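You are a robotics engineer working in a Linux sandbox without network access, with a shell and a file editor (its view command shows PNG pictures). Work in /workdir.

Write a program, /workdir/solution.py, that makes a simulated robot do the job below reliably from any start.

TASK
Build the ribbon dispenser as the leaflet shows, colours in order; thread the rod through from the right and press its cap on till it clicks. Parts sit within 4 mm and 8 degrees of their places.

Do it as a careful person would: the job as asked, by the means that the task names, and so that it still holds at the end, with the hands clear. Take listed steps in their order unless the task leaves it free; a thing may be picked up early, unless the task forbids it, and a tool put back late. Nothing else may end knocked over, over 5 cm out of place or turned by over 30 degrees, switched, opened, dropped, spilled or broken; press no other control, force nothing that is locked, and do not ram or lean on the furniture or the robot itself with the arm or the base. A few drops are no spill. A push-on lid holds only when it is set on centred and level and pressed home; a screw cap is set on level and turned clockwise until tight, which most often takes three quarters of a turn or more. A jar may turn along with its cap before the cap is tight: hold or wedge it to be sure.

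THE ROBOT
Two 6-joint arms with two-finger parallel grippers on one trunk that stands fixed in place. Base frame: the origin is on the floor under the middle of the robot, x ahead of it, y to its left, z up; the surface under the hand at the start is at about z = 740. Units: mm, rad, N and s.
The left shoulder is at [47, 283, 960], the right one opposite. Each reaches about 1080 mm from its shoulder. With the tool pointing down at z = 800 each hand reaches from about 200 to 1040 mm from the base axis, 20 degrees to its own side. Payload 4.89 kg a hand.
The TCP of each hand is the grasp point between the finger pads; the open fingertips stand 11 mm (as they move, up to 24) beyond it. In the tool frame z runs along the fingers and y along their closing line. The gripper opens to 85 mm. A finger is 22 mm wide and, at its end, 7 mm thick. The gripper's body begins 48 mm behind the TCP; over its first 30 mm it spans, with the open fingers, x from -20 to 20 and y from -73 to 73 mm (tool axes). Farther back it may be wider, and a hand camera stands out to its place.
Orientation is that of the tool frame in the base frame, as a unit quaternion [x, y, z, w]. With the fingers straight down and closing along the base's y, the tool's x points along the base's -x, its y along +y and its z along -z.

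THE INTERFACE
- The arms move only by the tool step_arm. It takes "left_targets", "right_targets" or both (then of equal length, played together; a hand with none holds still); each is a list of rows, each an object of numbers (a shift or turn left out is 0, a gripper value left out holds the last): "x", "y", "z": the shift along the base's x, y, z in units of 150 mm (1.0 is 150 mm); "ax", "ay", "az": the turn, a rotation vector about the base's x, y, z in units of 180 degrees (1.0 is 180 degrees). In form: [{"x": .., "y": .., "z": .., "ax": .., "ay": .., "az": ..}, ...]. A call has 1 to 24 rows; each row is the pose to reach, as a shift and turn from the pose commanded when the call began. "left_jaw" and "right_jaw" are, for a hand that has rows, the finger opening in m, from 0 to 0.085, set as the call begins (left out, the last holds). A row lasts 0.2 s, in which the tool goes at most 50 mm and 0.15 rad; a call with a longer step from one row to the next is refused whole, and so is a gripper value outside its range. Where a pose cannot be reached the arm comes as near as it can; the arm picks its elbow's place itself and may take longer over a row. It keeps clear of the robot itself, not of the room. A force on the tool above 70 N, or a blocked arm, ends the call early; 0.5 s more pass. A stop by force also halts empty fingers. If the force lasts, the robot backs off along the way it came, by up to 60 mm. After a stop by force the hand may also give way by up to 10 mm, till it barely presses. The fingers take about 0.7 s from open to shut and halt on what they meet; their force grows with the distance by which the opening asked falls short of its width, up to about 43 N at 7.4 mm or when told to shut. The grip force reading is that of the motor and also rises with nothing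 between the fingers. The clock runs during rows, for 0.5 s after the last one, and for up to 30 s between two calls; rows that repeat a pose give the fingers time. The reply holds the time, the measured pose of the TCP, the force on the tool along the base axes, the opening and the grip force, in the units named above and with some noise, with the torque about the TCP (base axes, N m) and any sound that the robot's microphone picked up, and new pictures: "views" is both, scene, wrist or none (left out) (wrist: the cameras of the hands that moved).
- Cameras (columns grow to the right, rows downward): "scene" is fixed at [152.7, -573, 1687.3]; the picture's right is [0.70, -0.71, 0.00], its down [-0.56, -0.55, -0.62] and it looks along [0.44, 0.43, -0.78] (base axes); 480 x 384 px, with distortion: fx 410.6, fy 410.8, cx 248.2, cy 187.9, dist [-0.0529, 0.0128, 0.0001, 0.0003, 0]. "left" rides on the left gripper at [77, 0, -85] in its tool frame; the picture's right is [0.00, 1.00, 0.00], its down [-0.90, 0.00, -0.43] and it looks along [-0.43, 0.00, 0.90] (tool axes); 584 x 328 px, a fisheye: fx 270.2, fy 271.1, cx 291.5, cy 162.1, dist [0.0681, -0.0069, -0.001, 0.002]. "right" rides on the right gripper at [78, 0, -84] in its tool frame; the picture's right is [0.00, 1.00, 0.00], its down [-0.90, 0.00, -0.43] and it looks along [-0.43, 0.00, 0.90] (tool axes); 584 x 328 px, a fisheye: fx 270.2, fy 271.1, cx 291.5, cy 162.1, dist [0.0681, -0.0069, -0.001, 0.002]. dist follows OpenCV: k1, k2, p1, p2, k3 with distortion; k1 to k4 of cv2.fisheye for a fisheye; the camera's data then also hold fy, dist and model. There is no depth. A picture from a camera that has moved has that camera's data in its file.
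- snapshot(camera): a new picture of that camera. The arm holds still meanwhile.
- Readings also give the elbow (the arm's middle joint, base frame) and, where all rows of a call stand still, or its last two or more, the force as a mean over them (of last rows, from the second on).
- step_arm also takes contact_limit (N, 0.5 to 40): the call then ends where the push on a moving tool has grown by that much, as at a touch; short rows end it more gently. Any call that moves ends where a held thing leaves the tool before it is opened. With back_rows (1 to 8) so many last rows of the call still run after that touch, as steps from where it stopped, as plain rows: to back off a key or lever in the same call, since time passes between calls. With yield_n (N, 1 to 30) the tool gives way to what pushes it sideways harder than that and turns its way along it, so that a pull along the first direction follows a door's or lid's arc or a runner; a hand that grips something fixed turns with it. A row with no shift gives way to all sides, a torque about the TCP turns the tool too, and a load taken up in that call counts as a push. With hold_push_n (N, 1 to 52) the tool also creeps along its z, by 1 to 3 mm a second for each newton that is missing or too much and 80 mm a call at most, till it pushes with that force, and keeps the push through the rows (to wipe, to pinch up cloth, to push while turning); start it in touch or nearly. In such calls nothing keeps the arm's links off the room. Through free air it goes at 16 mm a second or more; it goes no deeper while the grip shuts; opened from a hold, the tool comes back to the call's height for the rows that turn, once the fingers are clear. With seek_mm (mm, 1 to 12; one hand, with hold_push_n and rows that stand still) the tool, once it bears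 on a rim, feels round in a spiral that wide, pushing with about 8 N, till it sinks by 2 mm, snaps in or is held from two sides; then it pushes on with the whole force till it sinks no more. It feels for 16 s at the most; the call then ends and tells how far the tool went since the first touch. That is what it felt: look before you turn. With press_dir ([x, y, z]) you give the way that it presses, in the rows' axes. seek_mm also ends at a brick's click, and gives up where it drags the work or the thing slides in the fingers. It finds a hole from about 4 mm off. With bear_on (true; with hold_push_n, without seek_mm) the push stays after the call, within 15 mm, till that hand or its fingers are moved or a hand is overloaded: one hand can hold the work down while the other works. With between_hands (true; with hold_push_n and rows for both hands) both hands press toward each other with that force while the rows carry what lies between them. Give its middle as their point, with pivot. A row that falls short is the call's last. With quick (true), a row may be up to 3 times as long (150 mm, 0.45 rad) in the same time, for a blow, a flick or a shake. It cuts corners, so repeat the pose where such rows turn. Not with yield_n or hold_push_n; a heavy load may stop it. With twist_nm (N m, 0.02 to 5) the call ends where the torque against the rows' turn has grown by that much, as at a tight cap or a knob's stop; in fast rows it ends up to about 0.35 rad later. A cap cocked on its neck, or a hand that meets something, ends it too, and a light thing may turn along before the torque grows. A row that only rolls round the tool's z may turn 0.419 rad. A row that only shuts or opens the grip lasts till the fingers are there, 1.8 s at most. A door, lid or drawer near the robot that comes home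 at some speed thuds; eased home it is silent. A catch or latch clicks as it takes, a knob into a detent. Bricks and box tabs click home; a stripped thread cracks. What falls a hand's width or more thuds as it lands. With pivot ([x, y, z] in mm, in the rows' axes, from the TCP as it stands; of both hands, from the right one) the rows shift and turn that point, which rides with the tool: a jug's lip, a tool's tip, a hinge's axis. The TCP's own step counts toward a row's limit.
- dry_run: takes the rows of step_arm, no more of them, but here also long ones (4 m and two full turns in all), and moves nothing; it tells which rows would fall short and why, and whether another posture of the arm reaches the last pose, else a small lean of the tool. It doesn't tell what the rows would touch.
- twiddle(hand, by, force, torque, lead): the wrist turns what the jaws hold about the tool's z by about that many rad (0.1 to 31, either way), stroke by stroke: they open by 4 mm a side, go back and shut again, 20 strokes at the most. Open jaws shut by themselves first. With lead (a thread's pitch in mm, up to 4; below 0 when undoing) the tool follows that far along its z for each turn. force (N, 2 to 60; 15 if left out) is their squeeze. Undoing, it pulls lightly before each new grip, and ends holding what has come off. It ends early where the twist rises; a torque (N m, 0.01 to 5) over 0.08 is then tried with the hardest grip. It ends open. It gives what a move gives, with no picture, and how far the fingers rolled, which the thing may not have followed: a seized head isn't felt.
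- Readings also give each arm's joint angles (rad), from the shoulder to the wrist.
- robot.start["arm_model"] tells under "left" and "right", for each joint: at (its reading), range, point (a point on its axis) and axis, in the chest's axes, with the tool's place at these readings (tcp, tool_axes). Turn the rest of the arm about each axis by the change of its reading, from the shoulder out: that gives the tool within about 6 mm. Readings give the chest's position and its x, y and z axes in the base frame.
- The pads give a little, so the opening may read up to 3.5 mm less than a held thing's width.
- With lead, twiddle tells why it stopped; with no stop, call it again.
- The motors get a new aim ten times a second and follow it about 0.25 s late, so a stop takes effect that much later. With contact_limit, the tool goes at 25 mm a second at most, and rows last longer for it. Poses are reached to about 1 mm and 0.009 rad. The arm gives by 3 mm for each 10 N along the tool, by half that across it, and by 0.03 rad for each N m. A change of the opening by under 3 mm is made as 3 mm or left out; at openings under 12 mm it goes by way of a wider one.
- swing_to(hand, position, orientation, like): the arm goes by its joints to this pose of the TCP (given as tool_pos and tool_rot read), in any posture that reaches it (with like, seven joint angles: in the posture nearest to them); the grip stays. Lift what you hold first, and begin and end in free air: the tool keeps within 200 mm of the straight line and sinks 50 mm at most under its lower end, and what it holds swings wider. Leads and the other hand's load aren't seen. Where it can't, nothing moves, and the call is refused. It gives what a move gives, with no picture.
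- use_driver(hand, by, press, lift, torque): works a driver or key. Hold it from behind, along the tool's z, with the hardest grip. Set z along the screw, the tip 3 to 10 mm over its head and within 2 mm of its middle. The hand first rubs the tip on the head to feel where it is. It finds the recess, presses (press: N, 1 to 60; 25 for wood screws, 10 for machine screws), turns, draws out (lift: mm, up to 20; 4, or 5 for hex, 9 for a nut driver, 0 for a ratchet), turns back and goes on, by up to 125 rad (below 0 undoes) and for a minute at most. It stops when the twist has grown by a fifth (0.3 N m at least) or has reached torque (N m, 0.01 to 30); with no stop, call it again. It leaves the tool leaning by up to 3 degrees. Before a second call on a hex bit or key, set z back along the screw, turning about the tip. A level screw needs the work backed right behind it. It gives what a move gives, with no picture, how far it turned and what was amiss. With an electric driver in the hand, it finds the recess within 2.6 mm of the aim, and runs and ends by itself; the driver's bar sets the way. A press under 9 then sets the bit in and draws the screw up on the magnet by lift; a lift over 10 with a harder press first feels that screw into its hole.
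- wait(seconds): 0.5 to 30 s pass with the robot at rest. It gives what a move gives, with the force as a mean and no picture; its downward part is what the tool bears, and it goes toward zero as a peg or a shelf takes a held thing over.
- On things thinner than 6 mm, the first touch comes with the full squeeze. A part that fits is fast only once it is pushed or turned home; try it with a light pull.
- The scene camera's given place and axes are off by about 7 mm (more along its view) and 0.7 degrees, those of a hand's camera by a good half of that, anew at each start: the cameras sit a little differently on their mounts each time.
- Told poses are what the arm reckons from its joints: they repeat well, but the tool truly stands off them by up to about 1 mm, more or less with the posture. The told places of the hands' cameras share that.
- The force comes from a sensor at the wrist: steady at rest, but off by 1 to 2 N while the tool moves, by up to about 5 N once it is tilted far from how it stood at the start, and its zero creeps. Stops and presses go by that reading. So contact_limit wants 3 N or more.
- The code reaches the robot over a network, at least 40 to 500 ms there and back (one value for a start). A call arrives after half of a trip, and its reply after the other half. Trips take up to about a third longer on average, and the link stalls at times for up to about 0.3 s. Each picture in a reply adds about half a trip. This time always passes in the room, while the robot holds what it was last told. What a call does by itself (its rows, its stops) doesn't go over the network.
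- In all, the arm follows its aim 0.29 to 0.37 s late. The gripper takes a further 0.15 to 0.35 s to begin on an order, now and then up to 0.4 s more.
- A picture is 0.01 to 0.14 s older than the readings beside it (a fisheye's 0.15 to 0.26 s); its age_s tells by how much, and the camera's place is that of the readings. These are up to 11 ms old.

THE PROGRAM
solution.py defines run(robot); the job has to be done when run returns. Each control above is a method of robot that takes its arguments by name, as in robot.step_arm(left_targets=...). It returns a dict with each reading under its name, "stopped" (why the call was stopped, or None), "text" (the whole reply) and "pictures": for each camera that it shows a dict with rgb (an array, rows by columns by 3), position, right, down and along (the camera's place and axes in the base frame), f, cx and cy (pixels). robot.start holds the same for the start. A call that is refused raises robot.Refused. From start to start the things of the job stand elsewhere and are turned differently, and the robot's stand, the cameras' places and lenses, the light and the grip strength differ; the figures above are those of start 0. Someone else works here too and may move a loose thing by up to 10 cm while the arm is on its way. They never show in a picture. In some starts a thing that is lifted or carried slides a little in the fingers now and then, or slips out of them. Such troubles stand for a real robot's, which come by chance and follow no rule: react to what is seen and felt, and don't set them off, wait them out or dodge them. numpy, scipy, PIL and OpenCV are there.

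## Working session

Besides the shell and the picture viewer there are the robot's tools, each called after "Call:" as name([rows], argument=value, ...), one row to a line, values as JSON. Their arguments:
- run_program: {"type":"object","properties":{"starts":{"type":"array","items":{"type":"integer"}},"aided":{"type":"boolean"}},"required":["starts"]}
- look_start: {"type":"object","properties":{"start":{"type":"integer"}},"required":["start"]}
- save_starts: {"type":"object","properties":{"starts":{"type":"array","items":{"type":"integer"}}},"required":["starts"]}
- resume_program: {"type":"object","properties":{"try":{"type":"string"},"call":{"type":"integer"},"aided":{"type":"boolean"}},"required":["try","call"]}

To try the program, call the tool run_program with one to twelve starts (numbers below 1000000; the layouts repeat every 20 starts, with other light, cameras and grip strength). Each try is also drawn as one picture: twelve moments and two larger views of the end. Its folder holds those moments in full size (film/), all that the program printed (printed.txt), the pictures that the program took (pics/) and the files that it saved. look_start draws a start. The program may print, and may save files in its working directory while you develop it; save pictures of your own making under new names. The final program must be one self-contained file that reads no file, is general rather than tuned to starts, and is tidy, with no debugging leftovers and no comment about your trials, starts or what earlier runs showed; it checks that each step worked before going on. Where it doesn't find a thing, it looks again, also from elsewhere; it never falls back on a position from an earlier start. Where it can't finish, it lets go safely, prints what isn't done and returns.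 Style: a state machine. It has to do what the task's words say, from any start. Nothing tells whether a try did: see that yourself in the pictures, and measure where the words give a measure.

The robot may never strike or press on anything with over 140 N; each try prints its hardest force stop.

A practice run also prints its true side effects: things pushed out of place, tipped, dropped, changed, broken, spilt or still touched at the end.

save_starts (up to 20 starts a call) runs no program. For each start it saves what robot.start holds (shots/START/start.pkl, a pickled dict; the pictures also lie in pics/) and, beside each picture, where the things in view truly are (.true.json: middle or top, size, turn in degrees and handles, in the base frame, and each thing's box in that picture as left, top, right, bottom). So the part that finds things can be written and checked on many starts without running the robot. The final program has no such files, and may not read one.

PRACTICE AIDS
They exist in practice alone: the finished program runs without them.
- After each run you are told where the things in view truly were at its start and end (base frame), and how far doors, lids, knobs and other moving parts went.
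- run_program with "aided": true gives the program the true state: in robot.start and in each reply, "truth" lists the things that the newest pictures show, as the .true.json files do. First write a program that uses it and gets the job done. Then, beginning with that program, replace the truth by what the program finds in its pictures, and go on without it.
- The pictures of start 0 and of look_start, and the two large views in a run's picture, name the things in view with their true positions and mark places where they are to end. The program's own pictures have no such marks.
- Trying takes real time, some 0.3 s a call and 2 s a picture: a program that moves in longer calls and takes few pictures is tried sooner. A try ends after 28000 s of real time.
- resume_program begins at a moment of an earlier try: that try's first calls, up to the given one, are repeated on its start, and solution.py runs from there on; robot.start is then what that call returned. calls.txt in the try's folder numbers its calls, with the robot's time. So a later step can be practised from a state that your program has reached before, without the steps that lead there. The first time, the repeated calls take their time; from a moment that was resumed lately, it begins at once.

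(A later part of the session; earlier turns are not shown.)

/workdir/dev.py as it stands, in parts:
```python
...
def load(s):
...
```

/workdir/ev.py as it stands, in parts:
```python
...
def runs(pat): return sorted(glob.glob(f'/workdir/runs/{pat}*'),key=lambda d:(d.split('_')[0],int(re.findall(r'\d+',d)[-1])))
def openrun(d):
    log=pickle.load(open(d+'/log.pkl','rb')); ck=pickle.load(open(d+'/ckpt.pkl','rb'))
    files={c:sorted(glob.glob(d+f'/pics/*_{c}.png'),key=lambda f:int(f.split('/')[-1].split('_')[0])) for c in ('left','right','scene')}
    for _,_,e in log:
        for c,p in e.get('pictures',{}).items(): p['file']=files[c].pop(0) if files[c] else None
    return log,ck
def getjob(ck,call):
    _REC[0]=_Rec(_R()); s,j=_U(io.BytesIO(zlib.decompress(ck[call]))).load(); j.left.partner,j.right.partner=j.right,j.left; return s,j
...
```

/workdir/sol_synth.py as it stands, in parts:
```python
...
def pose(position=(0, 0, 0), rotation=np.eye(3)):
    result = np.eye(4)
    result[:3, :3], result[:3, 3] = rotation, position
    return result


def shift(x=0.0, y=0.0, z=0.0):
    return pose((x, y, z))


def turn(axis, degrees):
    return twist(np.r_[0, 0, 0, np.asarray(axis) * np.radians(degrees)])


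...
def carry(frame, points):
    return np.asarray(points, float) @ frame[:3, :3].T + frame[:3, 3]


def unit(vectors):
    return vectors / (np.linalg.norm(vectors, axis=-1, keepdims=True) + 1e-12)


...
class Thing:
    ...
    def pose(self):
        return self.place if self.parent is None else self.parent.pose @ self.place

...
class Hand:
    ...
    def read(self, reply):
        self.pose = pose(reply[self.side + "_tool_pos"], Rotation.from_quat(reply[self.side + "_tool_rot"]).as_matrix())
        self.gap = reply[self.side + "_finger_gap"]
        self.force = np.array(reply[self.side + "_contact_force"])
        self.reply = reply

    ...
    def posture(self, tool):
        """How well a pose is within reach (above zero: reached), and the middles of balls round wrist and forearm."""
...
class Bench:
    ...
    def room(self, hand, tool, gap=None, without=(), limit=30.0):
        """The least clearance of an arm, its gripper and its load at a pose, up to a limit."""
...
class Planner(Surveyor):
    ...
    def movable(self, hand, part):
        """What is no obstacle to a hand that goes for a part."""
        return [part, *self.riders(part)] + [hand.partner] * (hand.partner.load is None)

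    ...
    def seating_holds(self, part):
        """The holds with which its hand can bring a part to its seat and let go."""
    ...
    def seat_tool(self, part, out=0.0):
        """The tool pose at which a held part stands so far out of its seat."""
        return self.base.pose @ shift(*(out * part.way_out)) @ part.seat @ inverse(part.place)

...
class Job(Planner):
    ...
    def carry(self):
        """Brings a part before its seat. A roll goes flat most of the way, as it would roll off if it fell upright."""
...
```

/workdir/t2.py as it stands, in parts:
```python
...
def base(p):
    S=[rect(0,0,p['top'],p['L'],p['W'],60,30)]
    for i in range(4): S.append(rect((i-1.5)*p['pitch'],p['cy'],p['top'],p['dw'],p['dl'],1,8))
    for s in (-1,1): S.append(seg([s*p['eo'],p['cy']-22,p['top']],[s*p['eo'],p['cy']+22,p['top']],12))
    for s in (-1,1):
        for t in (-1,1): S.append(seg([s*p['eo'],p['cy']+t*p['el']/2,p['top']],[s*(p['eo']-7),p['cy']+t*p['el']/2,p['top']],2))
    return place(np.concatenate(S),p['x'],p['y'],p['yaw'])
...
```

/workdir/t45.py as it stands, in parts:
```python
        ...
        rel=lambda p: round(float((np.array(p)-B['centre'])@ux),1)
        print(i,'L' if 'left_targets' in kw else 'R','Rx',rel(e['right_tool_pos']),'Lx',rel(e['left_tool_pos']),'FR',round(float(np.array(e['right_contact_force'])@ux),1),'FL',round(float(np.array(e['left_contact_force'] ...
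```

View /workdir/v/a.png

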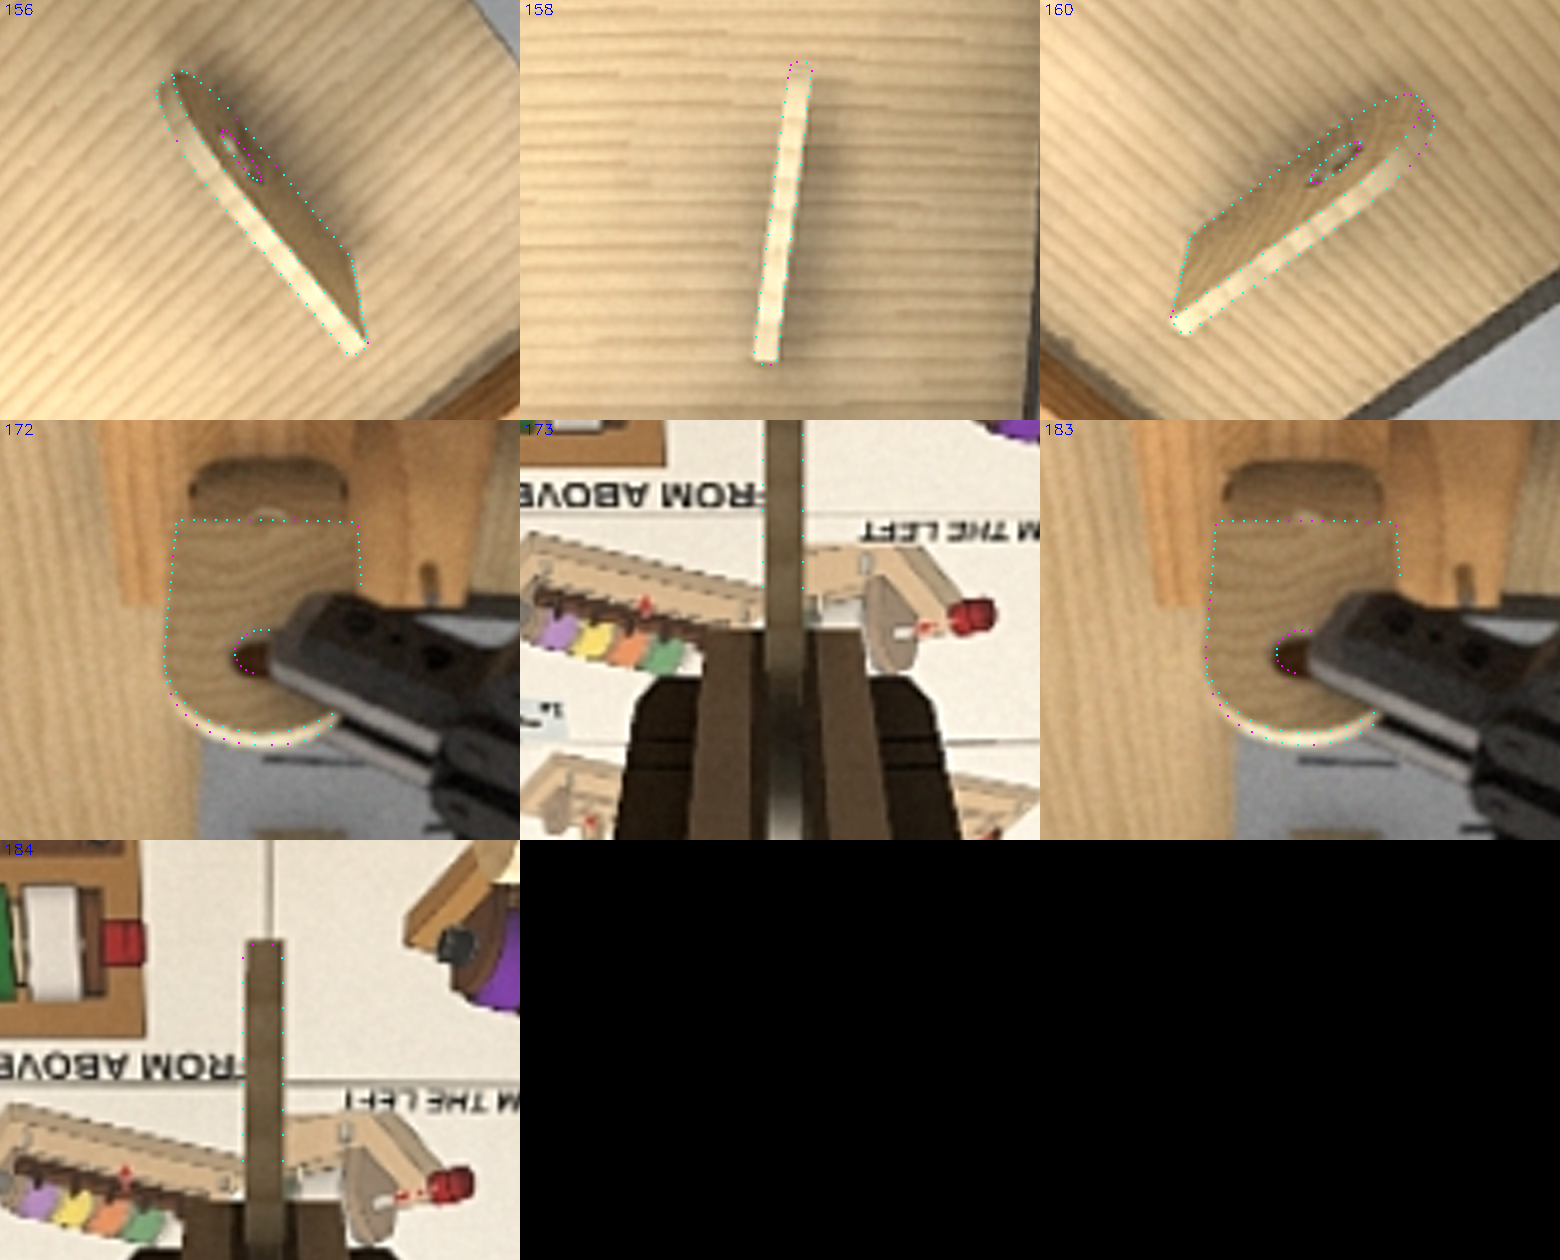

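```bash
cd /workdir; cat src/e_*.py; grep -h -r 'blocked' runs/*/printed.txt | sed 's/#[0-9]*//; s/row [0-9]*//' | sort | uniq -c; grep -l 'blocked' runs/*/printed.txt
```

```text
# ====================================================================== one arm

class Setback(Exception):
    """A step did not work. The state machine decides how to go on."""


class Lost(Setback):
    """A thing is not where it was thought to be."""

    def __init__(self, thing, hints=()):
        super().__init__(f"the {thing.name} is not where it was")
        self.thing, self.hints = thing, list(hints)  # fits that were not good enough to be it


class NoWay(Setback):
    """No clear way leads to a pose."""


def lean(degrees):
    """Fingers down, tilted so that the camera rises (above zero) or sinks (below zero)."""
    return turn(Y, degrees) @ DOWN


def straight(start, goal, step, step_degrees=7.5):
    """Poses along the straight way from start to goal, without the start."""
    way = goal[:3, 3] - start[:3, 3]
    spin = Rotation.from_matrix(goal[:3, :3] @ start[:3, :3].T).as_rotvec()
    count = int(np.ceil(max(np.linalg.norm(way) / step, np.degrees(np.linalg.norm(spin)) / step_degrees, 1)))
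    return [pose(start[:3, 3] + way * k / count, Rotation.from_rotvec(spin * k / count).as_matrix() @ start[:3, :3])
            for k in range(1, count + 1)]


class Hand:
    """One arm with its gripper and camera."""

    UPPER_ARM, FOREARM, SIDE_STEP, WRIST_STEP, TOOL_LENGTH = 425.0, 392.0, 127.0, 100.0, 242.0
    ROLL_RANGE, GIRTH = 175.0, 53.0

    def __init__(self, robot, side):
        self.robot, self.side = robot, side
        self.sign = 1 if side == "left" else -1
        self.shoulder = np.add(robot.start["chest position"], robot.start["arm_model"][side]["point"][0])
        self.home = shift(500, self.sign * 480, TABLE_Z + 300) @ DOWN
        self.camera = Camera()
        self.partner = self.load = None
        self.unloaded = np.zeros(3)  # the force read just before the load was taken
        self.read(robot.start)
        self.aim, self.doubt = self.pose, 1.0  # the pose that the arm was last told, and the variance of that guess

    def read(self, reply):
        self.pose = pose(reply[self.side + "_tool_pos"], Rotation.from_quat(reply[self.side + "_tool_rot"]).as_matrix())
        self.gap = reply[self.side + "_finger_gap"]
        self.force = np.array(reply[self.side + "_contact_force"])
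        self.reply = reply

    @property
    def gripper(self):
        return gripper_shape(round(self.gap)), self.pose

    @property
    def parked(self):
        return apart(self.aim, self.home)[0] < 10

    @property
    def idle(self):
        """Whether it hangs over the work with nothing in it."""
        return not self.load and not self.parked

    # ---- kinematics

    def wrist(self, position, direction):
        """The wrist's centre, the normal of the arm's plane and the middle wrist axis, for a tool point and axis."""
        centre = position - self.TOOL_LENGTH * direction
        out = centre - self.shoulder
        side = np.clip(self.sign * self.SIDE_STEP / np.hypot(out[0], out[1]), -1, 1)
        azimuth = np.arctan2(out[1], out[0]) + np.arcsin(side)
        normal = np.array([-np.sin(azimuth), np.cos(azimuth), 0])
        return centre, normal, unit(np.cross(direction, normal))

    def roll(self, tool):
        """The angle of the last joint."""
        axis = self.wrist(tool[:3, 3], tool[:3, 2])[2]
        return np.degrees(np.arctan2(np.cross(axis, tool[:3, 0]) @ tool[:3, 2], -axis @ tool[:3, 0]))

    def posture(self, tool):
        """How well a pose is within reach (above zero: reached), and the middles of balls round wrist and forearm."""
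        centre, normal, axis = self.wrist(tool[:3, 3], tool[:3, 2])
        joint = centre - self.WRIST_STEP * axis + self.sign * self.SIDE_STEP * normal
        out = joint - self.shoulder
        span = np.linalg.norm(out)
        along = min((span ** 2 + self.UPPER_ARM ** 2 - self.FOREARM ** 2) / (2 * span), self.UPPER_ARM)
        aside = np.sqrt(self.UPPER_ARM ** 2 - along ** 2)
        elbow = self.shoulder + along * unit(out) + aside * unit(np.cross(out, normal))
        fold = angle_between(tool[:3, 2], joint - elbow)
        bend = abs(90 - angle_between(tool[:3, 2], normal))
        ease = min(self.UPPER_ARM + self.FOREARM - 8 - span, span - 260,
                   3 * min(self.ROLL_RANGE - 6 - abs(self.roll(tool)), 75 - bend, 140 - fold))
        housings = ((centre, tool[:3, 2]), (centre - self.WRIST_STEP * axis, axis), (joint, normal))
        balls = [middle + offset * way for middle, way in housings for offset in (-30, 30)]
        balls += [joint + (elbow - joint) * share for share in np.arange(0.1, 1, 0.15)]
        return ease, np.array(balls)

    def sweep(self, start, goal, step=42.0):
        """Like a straight way, but the last joint turns evenly, so that it never has to pass its stops."""
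        rolls = self.roll(start), self.roll(goal)
        tilt = untwist(swing(start[:3, 2], goal[:3, 2]))
        count = max(len(straight(start, goal, step)), int(abs(rolls[1] - rolls[0]) / 9))
        while True:
            poses = []
            for share in np.arange(1, count + 1) / count:
                position = start[:3, 3] + share * (goal[:3, 3] - start[:3, 3])
                direction = twist(tilt * share)[:3, :3] @ start[:3, 2]
                spin = turn(-direction, rolls[0] + share * (rolls[1] - rolls[0]))[:3, :3]
                x_axis = spin @ -self.wrist(position, direction)[2]
                poses.append(pose(position, np.c_[x_axis, np.cross(direction, x_axis), direction]))
            if max(apart(a, b)[1] for a, b in zip([start] + poses, poses)) < 8.2 or count > 150:
                return poses
            count += 1 + count // 6

    def way(self, start, goal):
        """With a load, the way that turns it least, if the wrist can follow that; else a sweep."""
        poses = straight(start, goal, 42)
        rolls = [self.roll(tool) for tool in [start] + poses]
        if self.load and abs(np.diff(rolls)).max() < 15 and all(self.posture(tool)[0] > 0 for tool in poses):
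            return poses
        return self.sweep(start, goal)

    # ---- moving

    def send(self, poses, jaw=None, **options):
        """One call of the arm. Returns why it was stopped, or None."""
        rows = []
        for target in poses:
            way = (target[:3, 3] - self.aim[:3, 3]) / 150
            spin = Rotation.from_matrix(target[:3, :3] @ self.aim[:3, :3].T).as_rotvec() / np.pi
            rows.append(dict(zip(("x", "y", "z", "ax", "ay", "az"), map(float, np.r_[way, spin]))))
        options[self.side + "_targets"] = rows
        if jaw is not None:
            options[self.side + "_jaw"] = jaw / 1000
        moved = apart(self.aim, poses[-1])[0] > 4
        self.read(self.robot.step_arm(**options))
        self.partner.read(self.reply)
        if self.reply["stopped"] and apart(self.partner.aim, self.partner.pose)[0] > 1:
            self.partner.aim, self.partner.doubt = self.partner.pose, 4.0
        stopped = self.reply["stopped"]
        distance, angle = apart(self.pose, poses[-1])
        if stopped and "row's line" in stopped:
            way = [step for a, b in zip([self.aim] + poses, poses) for step in straight(a, b, 0.2)]
            self.aim = min(way, key=lambda step: np.linalg.norm((step - self.pose)[:3, 3]))
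        elif stopped or distance > 15 or angle > 6:
            self.aim, self.doubt = self.pose, 4.0
        else:
            self.aim = poses[-1]
            if moved and not options.get("contact_limit"):
                gain = self.doubt / (self.doubt + 0.2)
                self.aim = self.aim @ twist(gain * untwist(inverse(self.aim) @ self.pose))
                self.doubt = (1 - gain) * self.doubt + 0.01
        for hand in (self, self.partner):
            if hand.load and f"({hand.side} hand): the held thing left the tool" in str(stopped):
                raise Setback(f"the {hand.load.name} slipped out of the fingers")
        return stopped

    def follow(self, poses, jaw=None, **options):
        for first in range(0, len(poses), 20):
            if self.send(poses[first:first + 20], jaw, **options):
                return self.reply["stopped"]
            jaw = None
        return None

    def go(self, poses, jaw=None):
        """A move through free air."""
        stopped = self.follow(poses, jaw)
        if stopped or apart(self.pose, poses[-1])[0] > 8:
            raise Setback(f"the {self.side} arm did not get through ({stopped or 'fell short'})")

    def slide(self, goal, step=20.0, jaw=None):
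        self.go(straight(self.aim, goal, step), jaw)

    def rise(self, height, step=15.0):
        self.slide(shift(z=height) @ self.aim, step)

    def feel(self, goal, limit, step=2.0):
        """A straight move that ends at a touch. Returns by how much it stayed short of the goal."""
        way = unit(goal[:3, 3] - self.aim[:3, 3])
        self.follow(straight(self.aim, goal, step), contact_limit=limit)
        return (goal[:3, 3] - self.pose[:3, 3]) @ way

    def rub(self, across, along):
        """Bears lightly on the rim that the load has met and circles over it, so that the load can sink in."""
        centre = shift(z=-1.5) @ self.aim
        circles = [min(1, (21 - k) / 8) * (np.sin(k) * across + np.cos(k) * along) for k in range(22)]
        self.send([shift(*offset) @ centre for offset in circles] + [centre])

    def wiggle(self):
        """A dying sway that leaves a held part in the middle of its play."""
        centre = self.aim
        sways = [centre @ flat(0.5 * size, size, 0, 0) for size in (1.6, -1.3, 1.0, -0.7)]
        sways += [centre @ turn(Z, size) for size in (2.2, -1.8, 1.4, -1.0, 0.6, 0)]
        self.send([sway for sway in sways for _ in range(2)])

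    def grip(self, opening):
        self.send([self.aim] * 6, opening)

    def look(self):
        self.send([self.aim] * 2, views="wrist")
        pictures = self.reply["pictures"] or self.robot.snapshot(camera=self.side)["pictures"]
        return View(pictures[self.side], self.camera, self.gap)


     13     stopped in  (left hand): the arm was blocked (forearm on something outside); the commanded pose is now the measured one []
      3     stopped in  (right hand): the arm was blocked (forearm on something outside); the commanded pose is now the measured one []
runs/012_start3/printed.txt
runs/028_start79/printed.txt
```

```bash
cd /workdir; cat > t64.py <<'E'
from ev import *
log,ck=openrun('runs/028_start79')
for i in (176,187):
    e=log[i][2]; print(e['text'][:900]); 
_,job=getjob(ck,175); e=log[176][2]
for h in (job.left,job.right): h.read(e)
h=job.left; print(h.pose, h.posture(h.pose), job.front, job.room(h,h.pose))
print([(t.name,t.pose[:3,3]) for t in job.things if t.name in('leaflet','divider board','base')])
E
python t64.py; ls runs/028_start79/film
```

```text
clock: 571.3
left_tool_pos: [690.8, 72.0, 828.9]
left_tool_rot: [-0.001, 0.86, -0.003, 0.51]
left_contact_force: [-0.3, 0.4, 0.1]
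left_wrist_torque: [0.03, -0.06, 0.06]
left_finger_gap: 4.2
left_finger_force: 29.8
left_joint angles: [0.443, 0.899, 0.0, 1.871, 3.796, 1.951, 0.227]
left_elbow: [358.1, 271.0, 1225.0]
right_tool_pos: [715.2, 12.0, 966.4]
right_tool_rot: [-0.682, 0.684, 0.18, 0.183]
right_contact_force: [0.1, 0.6, 0.6]
right_wrist_torque: [-0.15, 0.03, 0.01]
right_finger_gap: 85.1
right_finger_force: 0.2
right_joint angles: [0.258, 0.625, 0.0, 1.321, 2.096, 1.072, -1.271]
right_elbow: [298.0, -349.9, 1304.9]
left joints allow a turn about the tool's z of: [3.142, -2.793]
the left forearm leant on something, up to 82 N
chest position: [0.1, 0.1, 959.9]
chest axes: [[1.0, 0.0, 0.0], [0.0, 1.0, 0.0], [0.0, 0.0, 1.0]]
hardest press of base, trunk or arm so far: 82 N
stops so far:
clock: 589.6
left_tool_pos: [690.8, 71.2, 827.7]
left_tool_rot: [0.003, 0.861, -0.005, 0.508]
left_contact_force: [-0.4, 0.2, 0.2]
left_wrist_torque: [0.04, -0.06, 0.08]
left_finger_gap: 4.2
left_finger_force: 29.4
left_joint angles: [0.44, 0.899, 0.0, 1.873, 3.796, 1.941, 0.223]
left_elbow: [357.8, 272.0, 1225.0]
right_tool_pos: [714.7, 11.3, 966.2]
right_tool_rot: [-0.682, 0.684, 0.18, 0.183]
right_contact_force: [0.5, 0.4, -0.1]
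right_wrist_torque: [-0.06, 0.08, 0.04]
right_finger_gap: 85.1
right_finger_force: 0.0
right_joint angles: [0.258, 0.623, 0.0, 1.325, 2.098, 1.072, -1.272]
right_elbow: [298.0, -349.9, 1304.9]
left joints allow a turn about the tool's z of: [3.142, -2.793]
the left forearm leant on something, up to 83 N
chest position: [0.1, 0.1, 959.9]
chest axes: [[1.0, 0.0, 0.0], [0.0, 1.0, 0.0], [0.0, 0.0, 1.0]]
hardest press of base, trunk or arm so far: 83 N
stops so far
[[ -0.48   0.     0.88 690.8 ]
 [ -0.     1.    -0.    72.  ]
 [ -0.88  -0.01  -0.48 828.9 ]
 [  0.     0.     0.     1.  ]] (np.float64(157.38792871727696), array([[ 452.13,   73.13,  959.36],
       [ 504.78,   72.88,  930.58],
       [ 417.87,  102.78,  833.87],
       [ 445.83,   89.03,  885.15],
       [ 474.63,  182.96,  859.51],
       [ 501.09,  236.81,  859.51],
       [ 474.96,  216.23,  895.98],
       [ 455.6 ,  225.74,  950.68],
       [ 436.24,  235.25, 1005.38],
       [ 416.88,  244.77, 1060.08],
       [ 397.53,  254.28, 1114.78],
       [ 378.17,  263.79, 1169.48]])) (np.float64(0.0), np.float64(428.0)) 13.521122023932207
[('leaflet', array([865.,  75., 740.])), ('base', array([707.55,  55.46, 740.  ])), ('divider board', array([616.28, 293.72, 740.  ]))]
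00_0s.png
01_25s.png
02_49s.png
03_108s.png
04_137s.png
05_175s.png
06_222s.png
07_278s.png
08_408s.png
09_610s.png
10_765s.png
11_915s.png
```

View /workdir/runs/028_start79/film/09_610s.png

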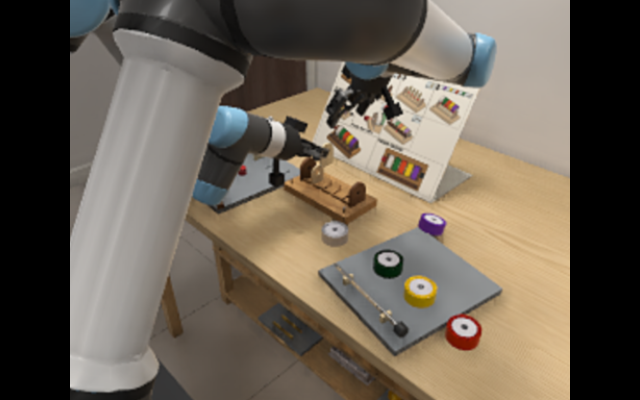

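```bash
cd /workdir; grep -n -B3 -A3 blocked runs/012_start3/printed.txt | cut -c1-200 | head -40; cat > t64.py <<'E'
from ev import *
import pickle
log,ck=openrun('runs/028_start79')
st=log[0][2]; print(st.keys()); 
m=st['arm_model']['left']; print(m)
def fk(m,q,chest):
    T=np.eye(4); pts=[]
    for k in range(7):
        p=np.array(m['point'][k]);a=np.array(m['axis'][k]); pts.append((carry(T,p)+chest,T[:3,:3]@a))
        T=T@shift(*p)@turn(a,np.degrees(q[k]-m['at'][k]))@shift(*-p)
    return pts,carry(T,np.array(m['tcp']))+chest
e=log[176][2]
pts,t=fk(m,e['left_joint angles'],np.array(e['chest position']))
for p in pts: print(p)
print(t)
for t in log[173][2]['truth']+log[172][2]['truth']+log[20][2].get('truth',[]): print(t['name'],t['centre'],t['size'])
E
python t64.py
```

```text
172-     f65 #260 roll v2 sc 0.92 n364 d[0.3, 0.1, 0.9] r[0.3, -0.4, -0.0] err [-0.7, 1.1, 1.4] tilt 0
173-#260 TAKE purple roll
174-     f66 #262 roll v3 sc 0.89 n508 d[0.2, -0.2, -0.3] r[0.1, 0.3, 0.0] err [-0.8, 1.4, 1.1] tilt 0
175:   #264 stopped in row 12 (right hand): the arm was blocked (forearm on something outside); the commanded pose is now the measured one []
176-TAKE: the fingers met something at the purple roll
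177-#265 RECOVER purple roll
178-#265 LOCATE purple roll
179-     f67 #270 roll v2 sc 0.91 n363 d[0.1, -0.3, 1.1] r[0.2, -0.4, -0.0] err [-0.7, 1.2, 1.6] tilt 0
180-#270 TAKE purple roll
181-     f68 #272 roll v3 sc 0.89 n508 d[0.2, -0.2, -0.4] r[-0.1, 0.2, 0.0] err [-0.7, 1.5, 1.2] tilt 0
182:   #274 stopped in row 11 (right hand): the arm was blocked (forearm on something outside); the commanded pose is now the measured one []
183-TAKE: the fingers met something at the purple roll
184-#275 RECOVER purple roll
185-#275 LOCATE purple roll
186-     f69 #280 roll v2 sc 0.92 n362 d[0.1, -0.4, 1.1] r[0.3, -0.4, 0.0] err [-0.7, 1.1, 1.6] tilt 0
187-#280 TAKE purple roll
188-     f70 #282 roll v3 sc 0.89 n508 d[0.2, -0.2, -0.3] r[-0.0, 0.2, 0.0] err [-0.7, 1.4, 1.3] tilt 0
189:   #284 stopped in row 11 (right hand): the arm was blocked (forearm on something outside); the commanded pose is now the measured one []
190-TAKE: the fingers met something at the purple roll
191-#285 RECOVER purple roll
192-#285 GIVE_UP purple roll
dict_keys(['stopped', 'text', 'clock', 'left_tool_pos', 'left_tool_rot', 'left_contact_force', 'left_wrist_torque', 'left_finger_gap', 'left_finger_force', 'left_joint angles', 'left_elbow', 'right_tool_pos', 'right_tool_rot', 'right_contact_force', 'right_wrist_torque', 'right_finger_gap', 'right_finger_force', 'right_joint angles', 'right_elbow', 'chest position', 'chest axes', 'truth', 'pictures', 'arm_model'])
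{'at': [0.1028, -0.05044, 0.0, 1.8141, 1.76296, 1.57115, 0.10332], 'range': [[-2.96706, 2.96706], [-1.65806, 1.95477], [0.0, 0.0], [0.03491, 2.86234], [-1.15192, 4.76475], [-2.96706, 2.96706], [-3.05433, 3.05433]], 'point': [[60.0, 420.0, 0.0], [45.8, 282.7, 0.0], [45.8, 282.7, 0.0], [38.0, 415.2, 424.5], [420.7, 375.8, 349.4], [407.6, 249.4, 349.4], [507.1, 239.2, 249.3]], 'axis': [[0.0, 0.0, -1.0], [0.1026, 0.9947, 0.0], [0.0, 0.0, 0.0], [0.1026, 0.9947, 0.0], [-0.1026, -0.9947, 0.0], [0.9947, -0.1026, -0.0006], [0.0005, -0.0004, 1.0]], 'slides': [False, False, False, False, False, False, False], 'tcp': [507.0, 239.3, 107.3], 'tool_axes': [[-1.0, -0.0006, 0.0005], [-0.0006, 1.0, 0.0004], [-0.0005, 0.0004, -1.0]]}
(array([ 60.1, 420.1, 959.9]), array([ 0.,  0., -1.]))
(array([  0.9 , 295.41, 959.9 ]), array([0.43, 0.9 , 0.  ]))
(array([  0.9 , 295.41, 959.9 ]), array([0., 0., 0.]))
(array([ 357.66,  271.15, 1224.39]), array([ 0.43,  0.9 , -0.  ]))
(array([486.31, 210.19, 859.17]), array([-0.43, -0.9 ,  0.  ]))
(array([431.82,  95.39, 859.12]), array([ 0.47, -0.22,  0.86]))
(array([566.37,  72.68, 896.58]), array([-0.88,  0.01,  0.48]))
[690.84  71.99 828.24]
dispenser base [708.0, 56.0, 758.0] [210.0, 110.0, 36.0]
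end plate [717.0, 137.0, 784.0] [8.0, 50.0, 63.0]
end plate [716.0, -26.0, 784.0] [8.0, 50.0, 63.0]
plywood divider [707.0, 368.0, 773.0] [4.0, 40.0, 58.0]
plywood divider [703.0, 314.0, 773.0] [4.0, 40.0, 58.0]
plywood divider [717.0, 72.0, 852.0] [4.0, 40.0, 58.0]
plywood divider [716.0, 103.0, 781.0] [4.0, 40.0, 58.0]
taped ribbon roll [604.0, -64.0, 752.0] [57.0, 57.0, 25.0]
taped ribbon roll [595.0, -214.0, 766.0] [57.0, 57.0, 25.0]
taped ribbon roll [561.0, -402.0, 752.0] [57.0, 57.0, 25.0]
taped ribbon roll [575.0, -302.0, 766.0] [57.0, 57.0, 25.0]
taped ribbon roll [771.0, -196.0, 760.0] [57.0, 57.0, 25.0]
headed rod [500.0, -241.0, 768.0] [22.0, 22.0, 202.0]
ribbon guide [527.0, 274.0, 767.0] [196.0, 16.0, 26.0]
rod cap [617.0, 280.0, 764.0] [22.0, 22.0, 20.0]
dispenser leaflet [959.0, 74.0, 873.0] [420.0, 193.0, 265.0]
dispenser base [708.0, 56.0, 758.0] [210.0, 110.0, 36.0]
end plate [717.0, 137.0, 784.0] [8.0, 50.0, 63.0]
end plate [716.0, -26.0, 784.0] [8.0, 50.0, 63.0]
plywood divider [707.0, 368.0, 773.0] [4.0, 40.0, 58.0]
plywood divider [703.0, 314.0, 773.0] [4.0, 40.0, 58.0]
plywood divider [717.0, 72.0, 852.0] [4.0, 40.0, 58.0]
plywood divider [716.0, 103.0, 781.0] [4.0, 40.0, 58.0]
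taped ribbon roll [604.0, -64.0, 752.0] [57.0, 57.0, 25.0]
taped ribbon roll [595.0, -214.0, 766.0] [57.0, 57.0, 25.0]
taped ribbon roll [561.0, -402.0, 752.0] [57.0, 57.0, 25.0]
taped ribbon roll [575.0, -302.0, 766.0] [57.0, 57.0, 25.0]
taped ribbon roll [771.0, -196.0, 760.0] [57.0, 57.0, 25.0]
headed rod [500.0, -241.0, 768.0] [22.0, 22.0, 202.0]
ribbon guide [527.0, 274.0, 767.0] [196.0, 16.0, 26.0]
rod cap [617.0, 280.0, 764.0] [22.0, 22.0, 20.0]
dispenser leaflet [959.0, 74.0, 873.0] [420.0, 193.0, 265.0]
dispenser base [704.0, 48.0, 758.0] [210.0, 110.0, 36.0]
end plate [627.0, 374.0, 776.0] [8.0, 50.0, 63.0]
end plate [622.0, 313.0, 776.0] [8.0, 50.0, 63.0]
plywood divider [707.0, 368.0, 773.0] [4.0, 40.0, 58.0]
plywood divider [703.0, 314.0, 773.0] [4.0, 40.0, 58.0]
plywood divider [698.0, 260.0, 773.0] [4.0, 40.0, 58.0]
plywood divider [694.0, 206.0, 773.0] [4.0, 40.0, 58.0]
taped ribbon roll [604.0, -64.0, 752.0] [57.0, 57.0, 25.0]
taped ribbon roll [595.0, -214.0, 766.0] [57.0, 57.0, 25.0]
taped ribbon roll [561.0, -402.0, 752.0] [57.0, 57.0, 25.0]
taped ribbon roll [575.0, -302.0, 766.0] [57.0, 57.0, 25.0]
taped ribbon roll [771.0, -196.0, 760.0] [57.0, 57.0, 25.0]
headed rod [500.0, -241.0, 768.0] [22.0, 22.0, 202.0]
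ribbon guide [527.0, 274.0, 767.0] [196.0, 16.0, 26.0]
rod cap [617.0, 280.0, 764.0] [22.0, 22.0, 20.0]
ribbon board [600.0, -261.0, 755.0] [230.0, 260.0, 30.0]
```

```bash
cd /workdir; cat > t64.py <<'E'
from ev import *
import pickle
def fk(m,q,chest):
    T=np.eye(4); pts=[]
    for k in range(7):
        p=np.array(m['point'][k]);a=np.array(m['axis'][k]); pts.append((carry(T,p)+chest,T[:3,:3]@a))
        T=T@shift(*p)@turn(a,np.degrees(q[k]-m['at'][k]))@shift(*-p)
    return pts,carry(T,np.array(m['tcp']))+chest
for d,side in (('012_start3','right'),('028_start79','left')):
    log=pickle.load(open(f'runs/{d}/log.pkl','rb')); m=log[0][2]['arm_model'][side]
    for i,(_,_,e) in enumerate(log):
        if 'blocked' in str(e.get('stopped')):
            pts,t=fk(m,e[side+'_joint angles'],np.array(e['chest position']))
            print(d,i,'elbow',pts[3][0],'w1',pts[4][0],'w2',pts[5][0],pts[5][1],'tool',t,pts[6][1],re.findall('leant.*',e['text']))
    print([(t['name'],t['centre'],t['yaw']) for t in log[0][2]['truth'] if 'board' in t['name']])
# lowest w1/w2 without block in all runs
low=[]
for d in runs('02[5-8]'):
    try: log=pickle.load(open(d+'/log.pkl','rb'))
    except Exception: continue
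    if 'arm_model' not in log[0][2]: continue
    for side in ('left','right'):
        m=log[0][2]['arm_model'][side]
        for i,(_,_,e) in enumerate(log):
            if side+'_joint angles' not in e: continue
            if 'leant' in e['text'] and '79' not in d: print('LEANT',d,i,re.findall('.*leant.*',e['text']))
            if e[side+'_tool_pos'][2]>900: continue
            pts,t=fk(m,e[side+'_joint angles'],np.array(e['chest position']))
            low.append((pts[4][0][2].round(),d[-11:],side,i,pts[4][0].round(),pts[5][0].round(),pts[5][1].round(2)))
low.sort(key=lambda l:l[0]); seen=set()
for l in low:
    if l[1] not in seen: seen.add(l[1]); print(l)
    if len(seen)>14: break
E
python t64.py
```

```text
012_start3 264 elbow [ 430.13 -306.68 1135.52] w1 [ 721.17 -223.31  886.6 ] w2 [ 686.26 -101.23  886.64] [-0.78 -0.22 -0.58] tool [ 906.6  -218.52  807.59] [ 0.59 -0.58 -0.57] ['leant on something, up to 81 N']
012_start3 274 elbow [ 429.28 -306.92 1137.46] w1 [ 719.12 -223.89  887.03] w2 [ 684.21 -101.82  887.07] [-0.78 -0.22 -0.59] tool [ 905.35 -219.23  810.46] [ 0.59 -0.58 -0.56] ['leant on something, up to 97 N']
012_start3 284 elbow [ 429.06 -306.18 1137.46] w1 [ 718.24 -222.71  886.42] w2 [ 683.09 -100.71  886.47] [-0.77 -0.22 -0.59] tool [ 904.47 -217.68  809.86] [ 0.59 -0.58 -0.56] ['leant on something, up to 81 N']
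[('ribbon board', [698.0, -375.0, 755.0], -89.0)]
028_start79 176 elbow [ 357.66  271.15 1224.39] w1 [486.31 210.19 859.17] w2 [431.82  95.39 859.12] [ 0.47 -0.22  0.86] tool [690.84  71.99 828.24] [-0.88  0.01  0.48] ['leant on something, up to 82 N']
028_start79 187 elbow [ 358.1   272.04 1224.39] w1 [486.28 211.78 858.89] w2 [432.13  96.82 858.83] [ 0.47 -0.22  0.85] tool [690.89  71.86 827.  ] [-0.87  0.01  0.48] ['leant on something, up to 83 N']
028_start79 198 elbow [ 356.85  271.9  1225.72] w1 [486.88 210.45 861.07] w2 [432.5   95.59 861.02] [ 0.48 -0.23  0.85] tool [691.23  72.35 827.65] [-0.87  0.    0.49] ['leant on something, up to 76 N']
028_start79 209 elbow [ 357.14  272.49 1225.72] w1 [487.96 210.99 861.36] w2 [433.81  96.03 861.31] [ 0.48 -0.22  0.85] tool [692.42  71.89 827.66] [-0.87  0.01  0.49] ['leant on something, up to 78 N']
028_start79 220 elbow [ 356.7   271.6  1225.72] w1 [486.02 210.33 860.79] w2 [431.52  95.53 860.73] [ 0.48 -0.23  0.85] tool [690.16  72.06 826.88] [-0.87  0.    0.49] ['leant on something, up to 79 N']
028_start79 231 elbow [ 357.62  272.27 1225.05] w1 [485.47 212.16 859.41] w2 [431.32  97.2  859.36] [ 0.46 -0.22  0.86] tool [690.3   72.13 829.49] [-0.88  0.01  0.48] ['leant on something, up to 81 N']
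028_start79 242 elbow [ 357.36  270.55 1224.39] w1 [485.23 209.65 858.89] w2 [430.51  94.96 858.83] [ 0.47 -0.22  0.86] tool [689.7   72.43 828.72] [-0.88  0.    0.48] ['leant on something, up to 80 N']
028_start79 253 elbow [ 357.81  271.44 1224.39] w1 [485.86 210.93 858.89] w2 [431.48  96.08 858.83] [ 0.47 -0.22  0.85] tool [690.04  70.67 825.78] [-0.87  0.01  0.49] ['leant on something, up to 80 N']
028_start79 264 elbow [ 358.1   272.04 1224.39] w1 [486.94 211.47 859.17] w2 [432.79  96.51 859.12] [ 0.48 -0.22  0.85] tool [691.43  72.35 825.72] [-0.87  0.01  0.49] ['leant on something, up to 82 N']
028_start79 275 elbow [ 356.88  270.68 1225.05] w1 [487.06 208.68 860.55] w2 [432.33  93.99 860.5 ] [ 0.48 -0.23  0.85] tool [691.2   72.36 827.13] [-0.87 -0.    0.49] ['leant on something, up to 82 N']
028_start79 286 elbow [ 357.62  272.27 1225.05] w1 [486.13 211.85 859.69] w2 [431.98  96.89 859.64] [ 0.48 -0.22  0.85] tool [690.59  72.75 825.99] [-0.87  0.01  0.49] ['leant on something, up to 80 N']
028_start79 297 elbow [ 357.62  272.27 1225.05] w1 [487.12 211.38 860.12] w2 [432.97  96.42 860.07] [ 0.47 -0.22  0.85] tool [691.95  73.1  828.81] [-0.88  0.01  0.48] ['leant on something, up to 78 N']
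028_start79 308 elbow [ 357.06  269.96 1224.39] w1 [487.12 207.7  859.89] w2 [432.16  93.12 859.83] [ 0.48 -0.23  0.85] tool [690.96  70.48 826.61] [-0.87 -0.    0.49] ['leant on something, up to 78 N']
[('ribbon board', [600.0, -261.0, 755.0], -102.0)]
LEANT /workdir/runs/025_start58 255 ['the right forearm leant on something, up to 32 N']
LEANT /workdir/runs/025_start58 256 ['the right forearm leant on something, up to 33 N']
LEANT /workdir/runs/025_start58 257 ['the right forearm leant on something, up to 33 N']
LEANT /workdir/runs/025_start58 258 ['the right forearm leant on something, up to 33 N']
LEANT /workdir/runs/025_start58 255 ['the right forearm leant on something, up to 32 N']
LEANT /workdir/runs/025_start58 256 ['the right forearm leant on something, up to 33 N']
LEANT /workdir/runs/025_start58 257 ['the right forearm leant on something, up to 33 N']
LEANT /workdir/runs/025_start58 258 ['the right forearm leant on something, up to 33 N']
(np.float64(832.0), '028_start76', 'right', 200, array([ 520., -540.,  832.]), array([ 554., -417.,  832.]), array([-0.68,  0.19, -0.71]))
(np.float64(839.0), '025_start54', 'right', 202, array([ 437., -357.,  839.]), array([ 418., -231.,  839.]), array([-0.63, -0.09, -0.77]))
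(np.float64(839.0), '025_start59', 'left', 494, array([436., 353., 839.]), array([416., 228., 839.]), array([ 0.62, -0.1 ,  0.78]))
(np.float64(840.0), '028_start84', 'left', 111, array([441., 125., 840.]), array([364.,  24., 840.]), array([ 0.47, -0.35,  0.81]))
(np.float64(841.0), '025_start58', 'right', 255, array([ 701., -272.,  841.]), array([ 674., -148.,  841.]), array([-0.75, -0.16, -0.64]))
(np.float64(841.0), '028_start74', 'right', 235, array([ 444., -347.,  841.]), array([ 423., -221.,  841.]), array([-0.65, -0.11, -0.75]))
(np.float64(843.0), '025_start60', 'left', 449, array([436., 262., 843.]), array([388., 144., 843.]), array([ 0.64, -0.26,  0.73]))
(np.float64(843.0), '028_start78', 'right', 357, array([ 442., -153.,  843.]), array([371., -48., 843.]), array([-0.67, -0.45, -0.59]))
(np.float64(843.0), '028_start90', 'left', 534, array([501., 282., 843.]), array([465., 160., 843.]), array([ 0.63, -0.19,  0.75]))
(np.float64(846.0), '027_start64', 'right', 350, array([ 696., -368.,  846.]), array([ 688., -242.,  846.]), array([-0.82, -0.06, -0.56]))
(np.float64(846.0), '027_start75', 'left', 446, array([415., 262., 846.]), array([365., 145., 846.]), array([ 0.64, -0.27,  0.72]))
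(np.float64(849.0), '025_start50', 'right', 290, array([ 624., -304.,  849.]), array([ 600., -179.,  849.]), array([-0.74, -0.14, -0.66]))
(np.float64(850.0), '028_start79', 'left', 241, array([485., 210., 850.]), array([430.,  95., 850.]), array([ 0.47, -0.23,  0.85]))
(np.float64(854.0), '025_start56', 'right', 283, array([ 418., -251.,  854.]), array([ 366., -135.,  854.]), array([-0.72, -0.32, -0.62]))
(np.float64(855.0), '027_start65', 'right', 373, array([ 327., -191.,  855.]), array([246., -93., 855.]), array([-0.68, -0.56, -0.47]))
```

```bash
cd /workdir; cat > t65.py <<'E'
from ev import *
import pickle
exec(open('t64.py').read().split('for d,side')[0].split('import pickle')[1])
def boxes(log,i):
    seen={}
    for k in range(max(0,i-40),min(len(log),i+12)):
        for t in log[k][2].get('truth') or []:
            seen[(t['name'],tuple(np.round(np.array(t['centre'])/15)))]=t
    return list(seen.values())
for d,side,i in (('012_start3','right',264),('025_start58','right',255),('028_start79','left',176)):
    log=pickle.load(open(f'runs/{d}/log.pkl','rb')); m=log[0][2]['arm_model'][side]; e=log[i][2]
    pts,t=fk(m,e[side+'_joint angles'],np.array(e['chest position']))
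    w1,w2=pts[4][0],pts[5][0]; f=unit(w1-pts[3][0]); n=unit(w2-w1)
    print(d,'w1',w1,'f',f,'n',n,'w2',w2,pts[5][1])
    for t in boxes(log,i):
        if min(np.linalg.norm((np.array(t['centre'])-w)[:2]) for w in (w1,w2))<200: print('   ',t['name'],t['centre'],t['size'],t['yaw'],t['tilt'],t['foot_top_z'])
E
python t65.py
```

```text
012_start3 w1 [ 721.17 -223.31  886.6 ] f [ 0.74  0.21 -0.64] n [-0.27  0.96  0.  ] w2 [ 686.26 -101.23  886.64] [-0.78 -0.22 -0.58]
    dispenser base [659.0, -86.0, 758.0] [210.0, 110.0, 36.0] -90.0 0 [740.0, 776.0]
    end plate [667.0, -4.0, 784.0] [8.0, 50.0, 63.0] -90.0 0 [752.0, 815.0]
    end plate [667.0, -168.0, 784.0] [8.0, 50.0, 63.0] -90.0 0 [752.0, 815.0]
    plywood divider [667.0, -134.0, 781.0] [4.0, 40.0, 58.0] -90.0 0 [752.0, 810.0]
    plywood divider [667.0, -102.0, 781.0] [4.0, 40.0, 58.0] -90.0 0 [752.0, 810.0]
    plywood divider [667.0, -70.0, 781.0] [4.0, 40.0, 58.0] -90.0 0 [752.0, 810.0]
    plywood divider [667.0, -38.0, 781.0] [4.0, 40.0, 58.0] -90.0 0 [752.0, 810.0]
    taped ribbon roll [668.0, -22.0, 790.0] [57.0, 57.0, 25.0] -180.0 90 [753.0, 828.0]
    taped ribbon roll [668.0, -54.0, 790.0] [57.0, 57.0, 25.0] 0.0 90 [757.0, 823.0]
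    taped ribbon roll [666.0, -85.0, 860.0] [57.0, 57.0, 25.0] -1.0 89 [824.0, 897.0]
    taped ribbon roll [913.0, -229.0, 752.0] [57.0, 57.0, 25.0] 142.0 0 [740.0, 765.0]
    headed rod [596.0, -379.0, 768.0] [22.0, 22.0, 202.0] -92.0 90 [757.0, 779.0]
    ribbon board [698.0, -375.0, 755.0] [230.0, 260.0, 30.0] -89.0 0 [740.0, 770.0]
    taped ribbon roll [667.0, -86.0, 847.0] [57.0, 57.0, 25.0] -1.0 89 [810.0, 883.0]
    taped ribbon roll [667.0, -85.0, 790.0] [57.0, 57.0, 25.0] -1.0 90 [754.0, 827.0]
    taped ribbon roll [668.0, -86.0, 790.0] [57.0, 57.0, 25.0] 1.0 90 [753.0, 827.0]
    taped ribbon roll [622.0, -177.0, 854.0] [57.0, 57.0, 25.0] -22.0 88 [814.0, 894.0]
    taped ribbon roll [667.0, -118.0, 860.0] [57.0, 57.0, 25.0] 2.0 89 [826.0, 894.0]
    taped ribbon roll [667.0, -118.0, 847.0] [57.0, 57.0, 25.0] 2.0 89 [813.0, 881.0]
    taped ribbon roll [666.0, -119.0, 790.0] [57.0, 57.0, 25.0] 0.0 90 [756.0, 825.0]
    taped ribbon roll [668.0, -118.0, 790.0] [57.0, 57.0, 25.0] 0.0 90 [755.0, 826.0]
025_start58 w1 [ 701.47 -272.48  841.39] f [ 0.67  0.15 -0.73] n [-0.21  0.98  0.  ] w2 [ 674.44 -148.42  841.44] [-0.75 -0.16 -0.64]
    dispenser base [740.0, -39.0, 758.0] [210.0, 110.0, 36.0] -90.0 0 [740.0, 776.0]
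    end plate [749.0, -122.0, 784.0] [8.0, 50.0, 63.0] -90.0 0 [752.0, 815.0]
    plywood divider [748.0, -56.0, 781.0] [4.0, 40.0, 58.0] -90.0 0 [752.0, 810.0]
    plywood divider [748.0, -24.0, 781.0] [4.0, 40.0, 58.0] -90.0 0 [752.0, 810.0]
    plywood divider [748.0, 9.0, 781.0] [4.0, 40.0, 58.0] -90.0 0 [752.0, 810.0]
    taped ribbon roll [699.0, -309.0, 766.0] [57.0, 57.0, 25.0] -90.0 0 [754.0, 779.0]
    taped ribbon roll [628.0, -92.0, 752.0] [57.0, 57.0, 25.0] 110.0 0 [740.0, 765.0]
    taped ribbon roll [700.0, -399.0, 766.0] [57.0, 57.0, 25.0] -90.0 0 [754.0, 779.0]
    headed rod [612.0, -356.0, 768.0] [22.0, 22.0, 202.0] -94.0 90 [757.0, 779.0]
    ribbon board [714.0, -354.0, 755.0] [230.0, 260.0, 30.0] -90.0 0 [740.0, 770.0]
    plywood divider [748.0, -87.0, 851.0] [4.0, 40.0, 58.0] -90.0 0 [822.0, 880.0]
    plywood divider [748.0, -87.0, 800.0] [4.0, 40.0, 58.0] -90.0 0 [771.0, 829.0]
    plywood divider [748.0, -87.0, 781.0] [4.0, 40.0, 58.0] -90.0 0 [752.0, 810.0]
028_start79 w1 [486.31 210.19 859.17] f [ 0.33 -0.16 -0.93] n [-0.43 -0.9  -0.  ] w2 [431.82  95.39 859.12] [ 0.47 -0.22  0.86]
    plywood divider [582.0, 127.0, 760.0] [4.0, 40.0, 58.0] -97.0 90 [740.0, 780.0]
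    ribbon guide [527.0, 273.0, 767.0] [196.0, 16.0, 26.0] -115.0 0 [754.0, 780.0]
    rod cap [617.0, 280.0, 764.0] [22.0, 22.0, 20.0] -170.0 0 [754.0, 774.0]
    divider board [616.0, 294.0, 747.0] [230.0, 260.0, 14.0] -94.0 0 [740.0, 754.0]
    plywood divider [582.0, 127.0, 774.0] [4.0, 40.0, 58.0] -97.0 90 [753.0, 794.0]
    plywood divider [581.0, 127.0, 804.0] [4.0, 40.0, 58.0] -97.0 90 [784.0, 824.0]
```

```bash
cd /workdir; cat > t66.py <<'E'
from ev import *
log,ck=openrun('runs/028_start79')
_,job=getjob(ck,175); h=job.left; part=job.part
for out in (70,40,30,20,10,0):
    t=job.seat_tool(part,out); print(out,t[:3,3],job.room(h,t,without=[part,h.partner]),h.posture(t)[1][:,2].min())
print(job.guide.pose, job.guide in job.lost)
for i in range(174,179): print(i,log[i][0],log[i][2]['left_tool_pos'],len(log[i][1].get('left_targets',[])),log[i][2]['stopped'])
for i in range(240,244): print(i,log[i][0],log[i][2]['left_tool_pos'],len(log[i][1].get('left_targets',[])),log[i][2]['stopped'])
_,job=getjob(ck,160); h=job.left; part=job.part
print([part.holds.index(x) if 0 else [k for k,y in enumerate(part.holds) if y is x] for x in job.seating_holds(part)])
t=job.base.pose@part.seat@part.holds[6].tool; print(t[:3,3],job.room(h,t,4,job.movable(h,part),30))
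E
python t66.py
```

```text
70 [689.61  71.8  868.16] 30.0 877.4451005625731
40 [689.61  71.8  838.16] 22.177382373097885 847.445100562501
30 [689.61  71.8  828.16] 20.282715978367918 837.445100562477
20 [689.61  71.8  818.16] 19.06937425508295 827.445100562453
10 [689.61  71.8  808.16] 9.922127333587753 817.4451005624289
0 [689.61  71.8  798.16] -0.060654889043455285 807.4451005624051
[[  0.45  -0.89   0.   527.5 ]
 [  0.89   0.45   0.   274.04]
 [  0.     0.     1.   754.  ]
 [  0.     0.     0.     1.  ]] False
174 step_arm [689.6, 71.6, 868.3] 1 None
175 step_arm [689.5, 71.7, 817.1] 13 None
176 step_arm [690.8, 72.0, 828.9] 19 stopped in row 10 (left hand): the arm was blocked (forearm on something outside); the commanded pose is now the measured one
177 step_arm [689.7, 71.8, 838.4] 4 None
178 step_arm [689.8, 71.8, 868.3] 2 None
240 step_arm [689.1, 72.1, 867.2] 1 None
241 step_arm [688.8, 72.2, 816.8] 13 None
242 step_arm [689.8, 72.2, 829.3] 19 stopped in row 9 (left hand): the arm was blocked (forearm on something outside); the commanded pose is now the measured one
243 step_arm [689.9, 72.3, 838.1] 4 None
[[0], [3], [4], [5], [6], [27], [32], [67], [69], [72], [74], [77], [82]]
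[691.31  71.89 799.35] 3.195102885037869
```

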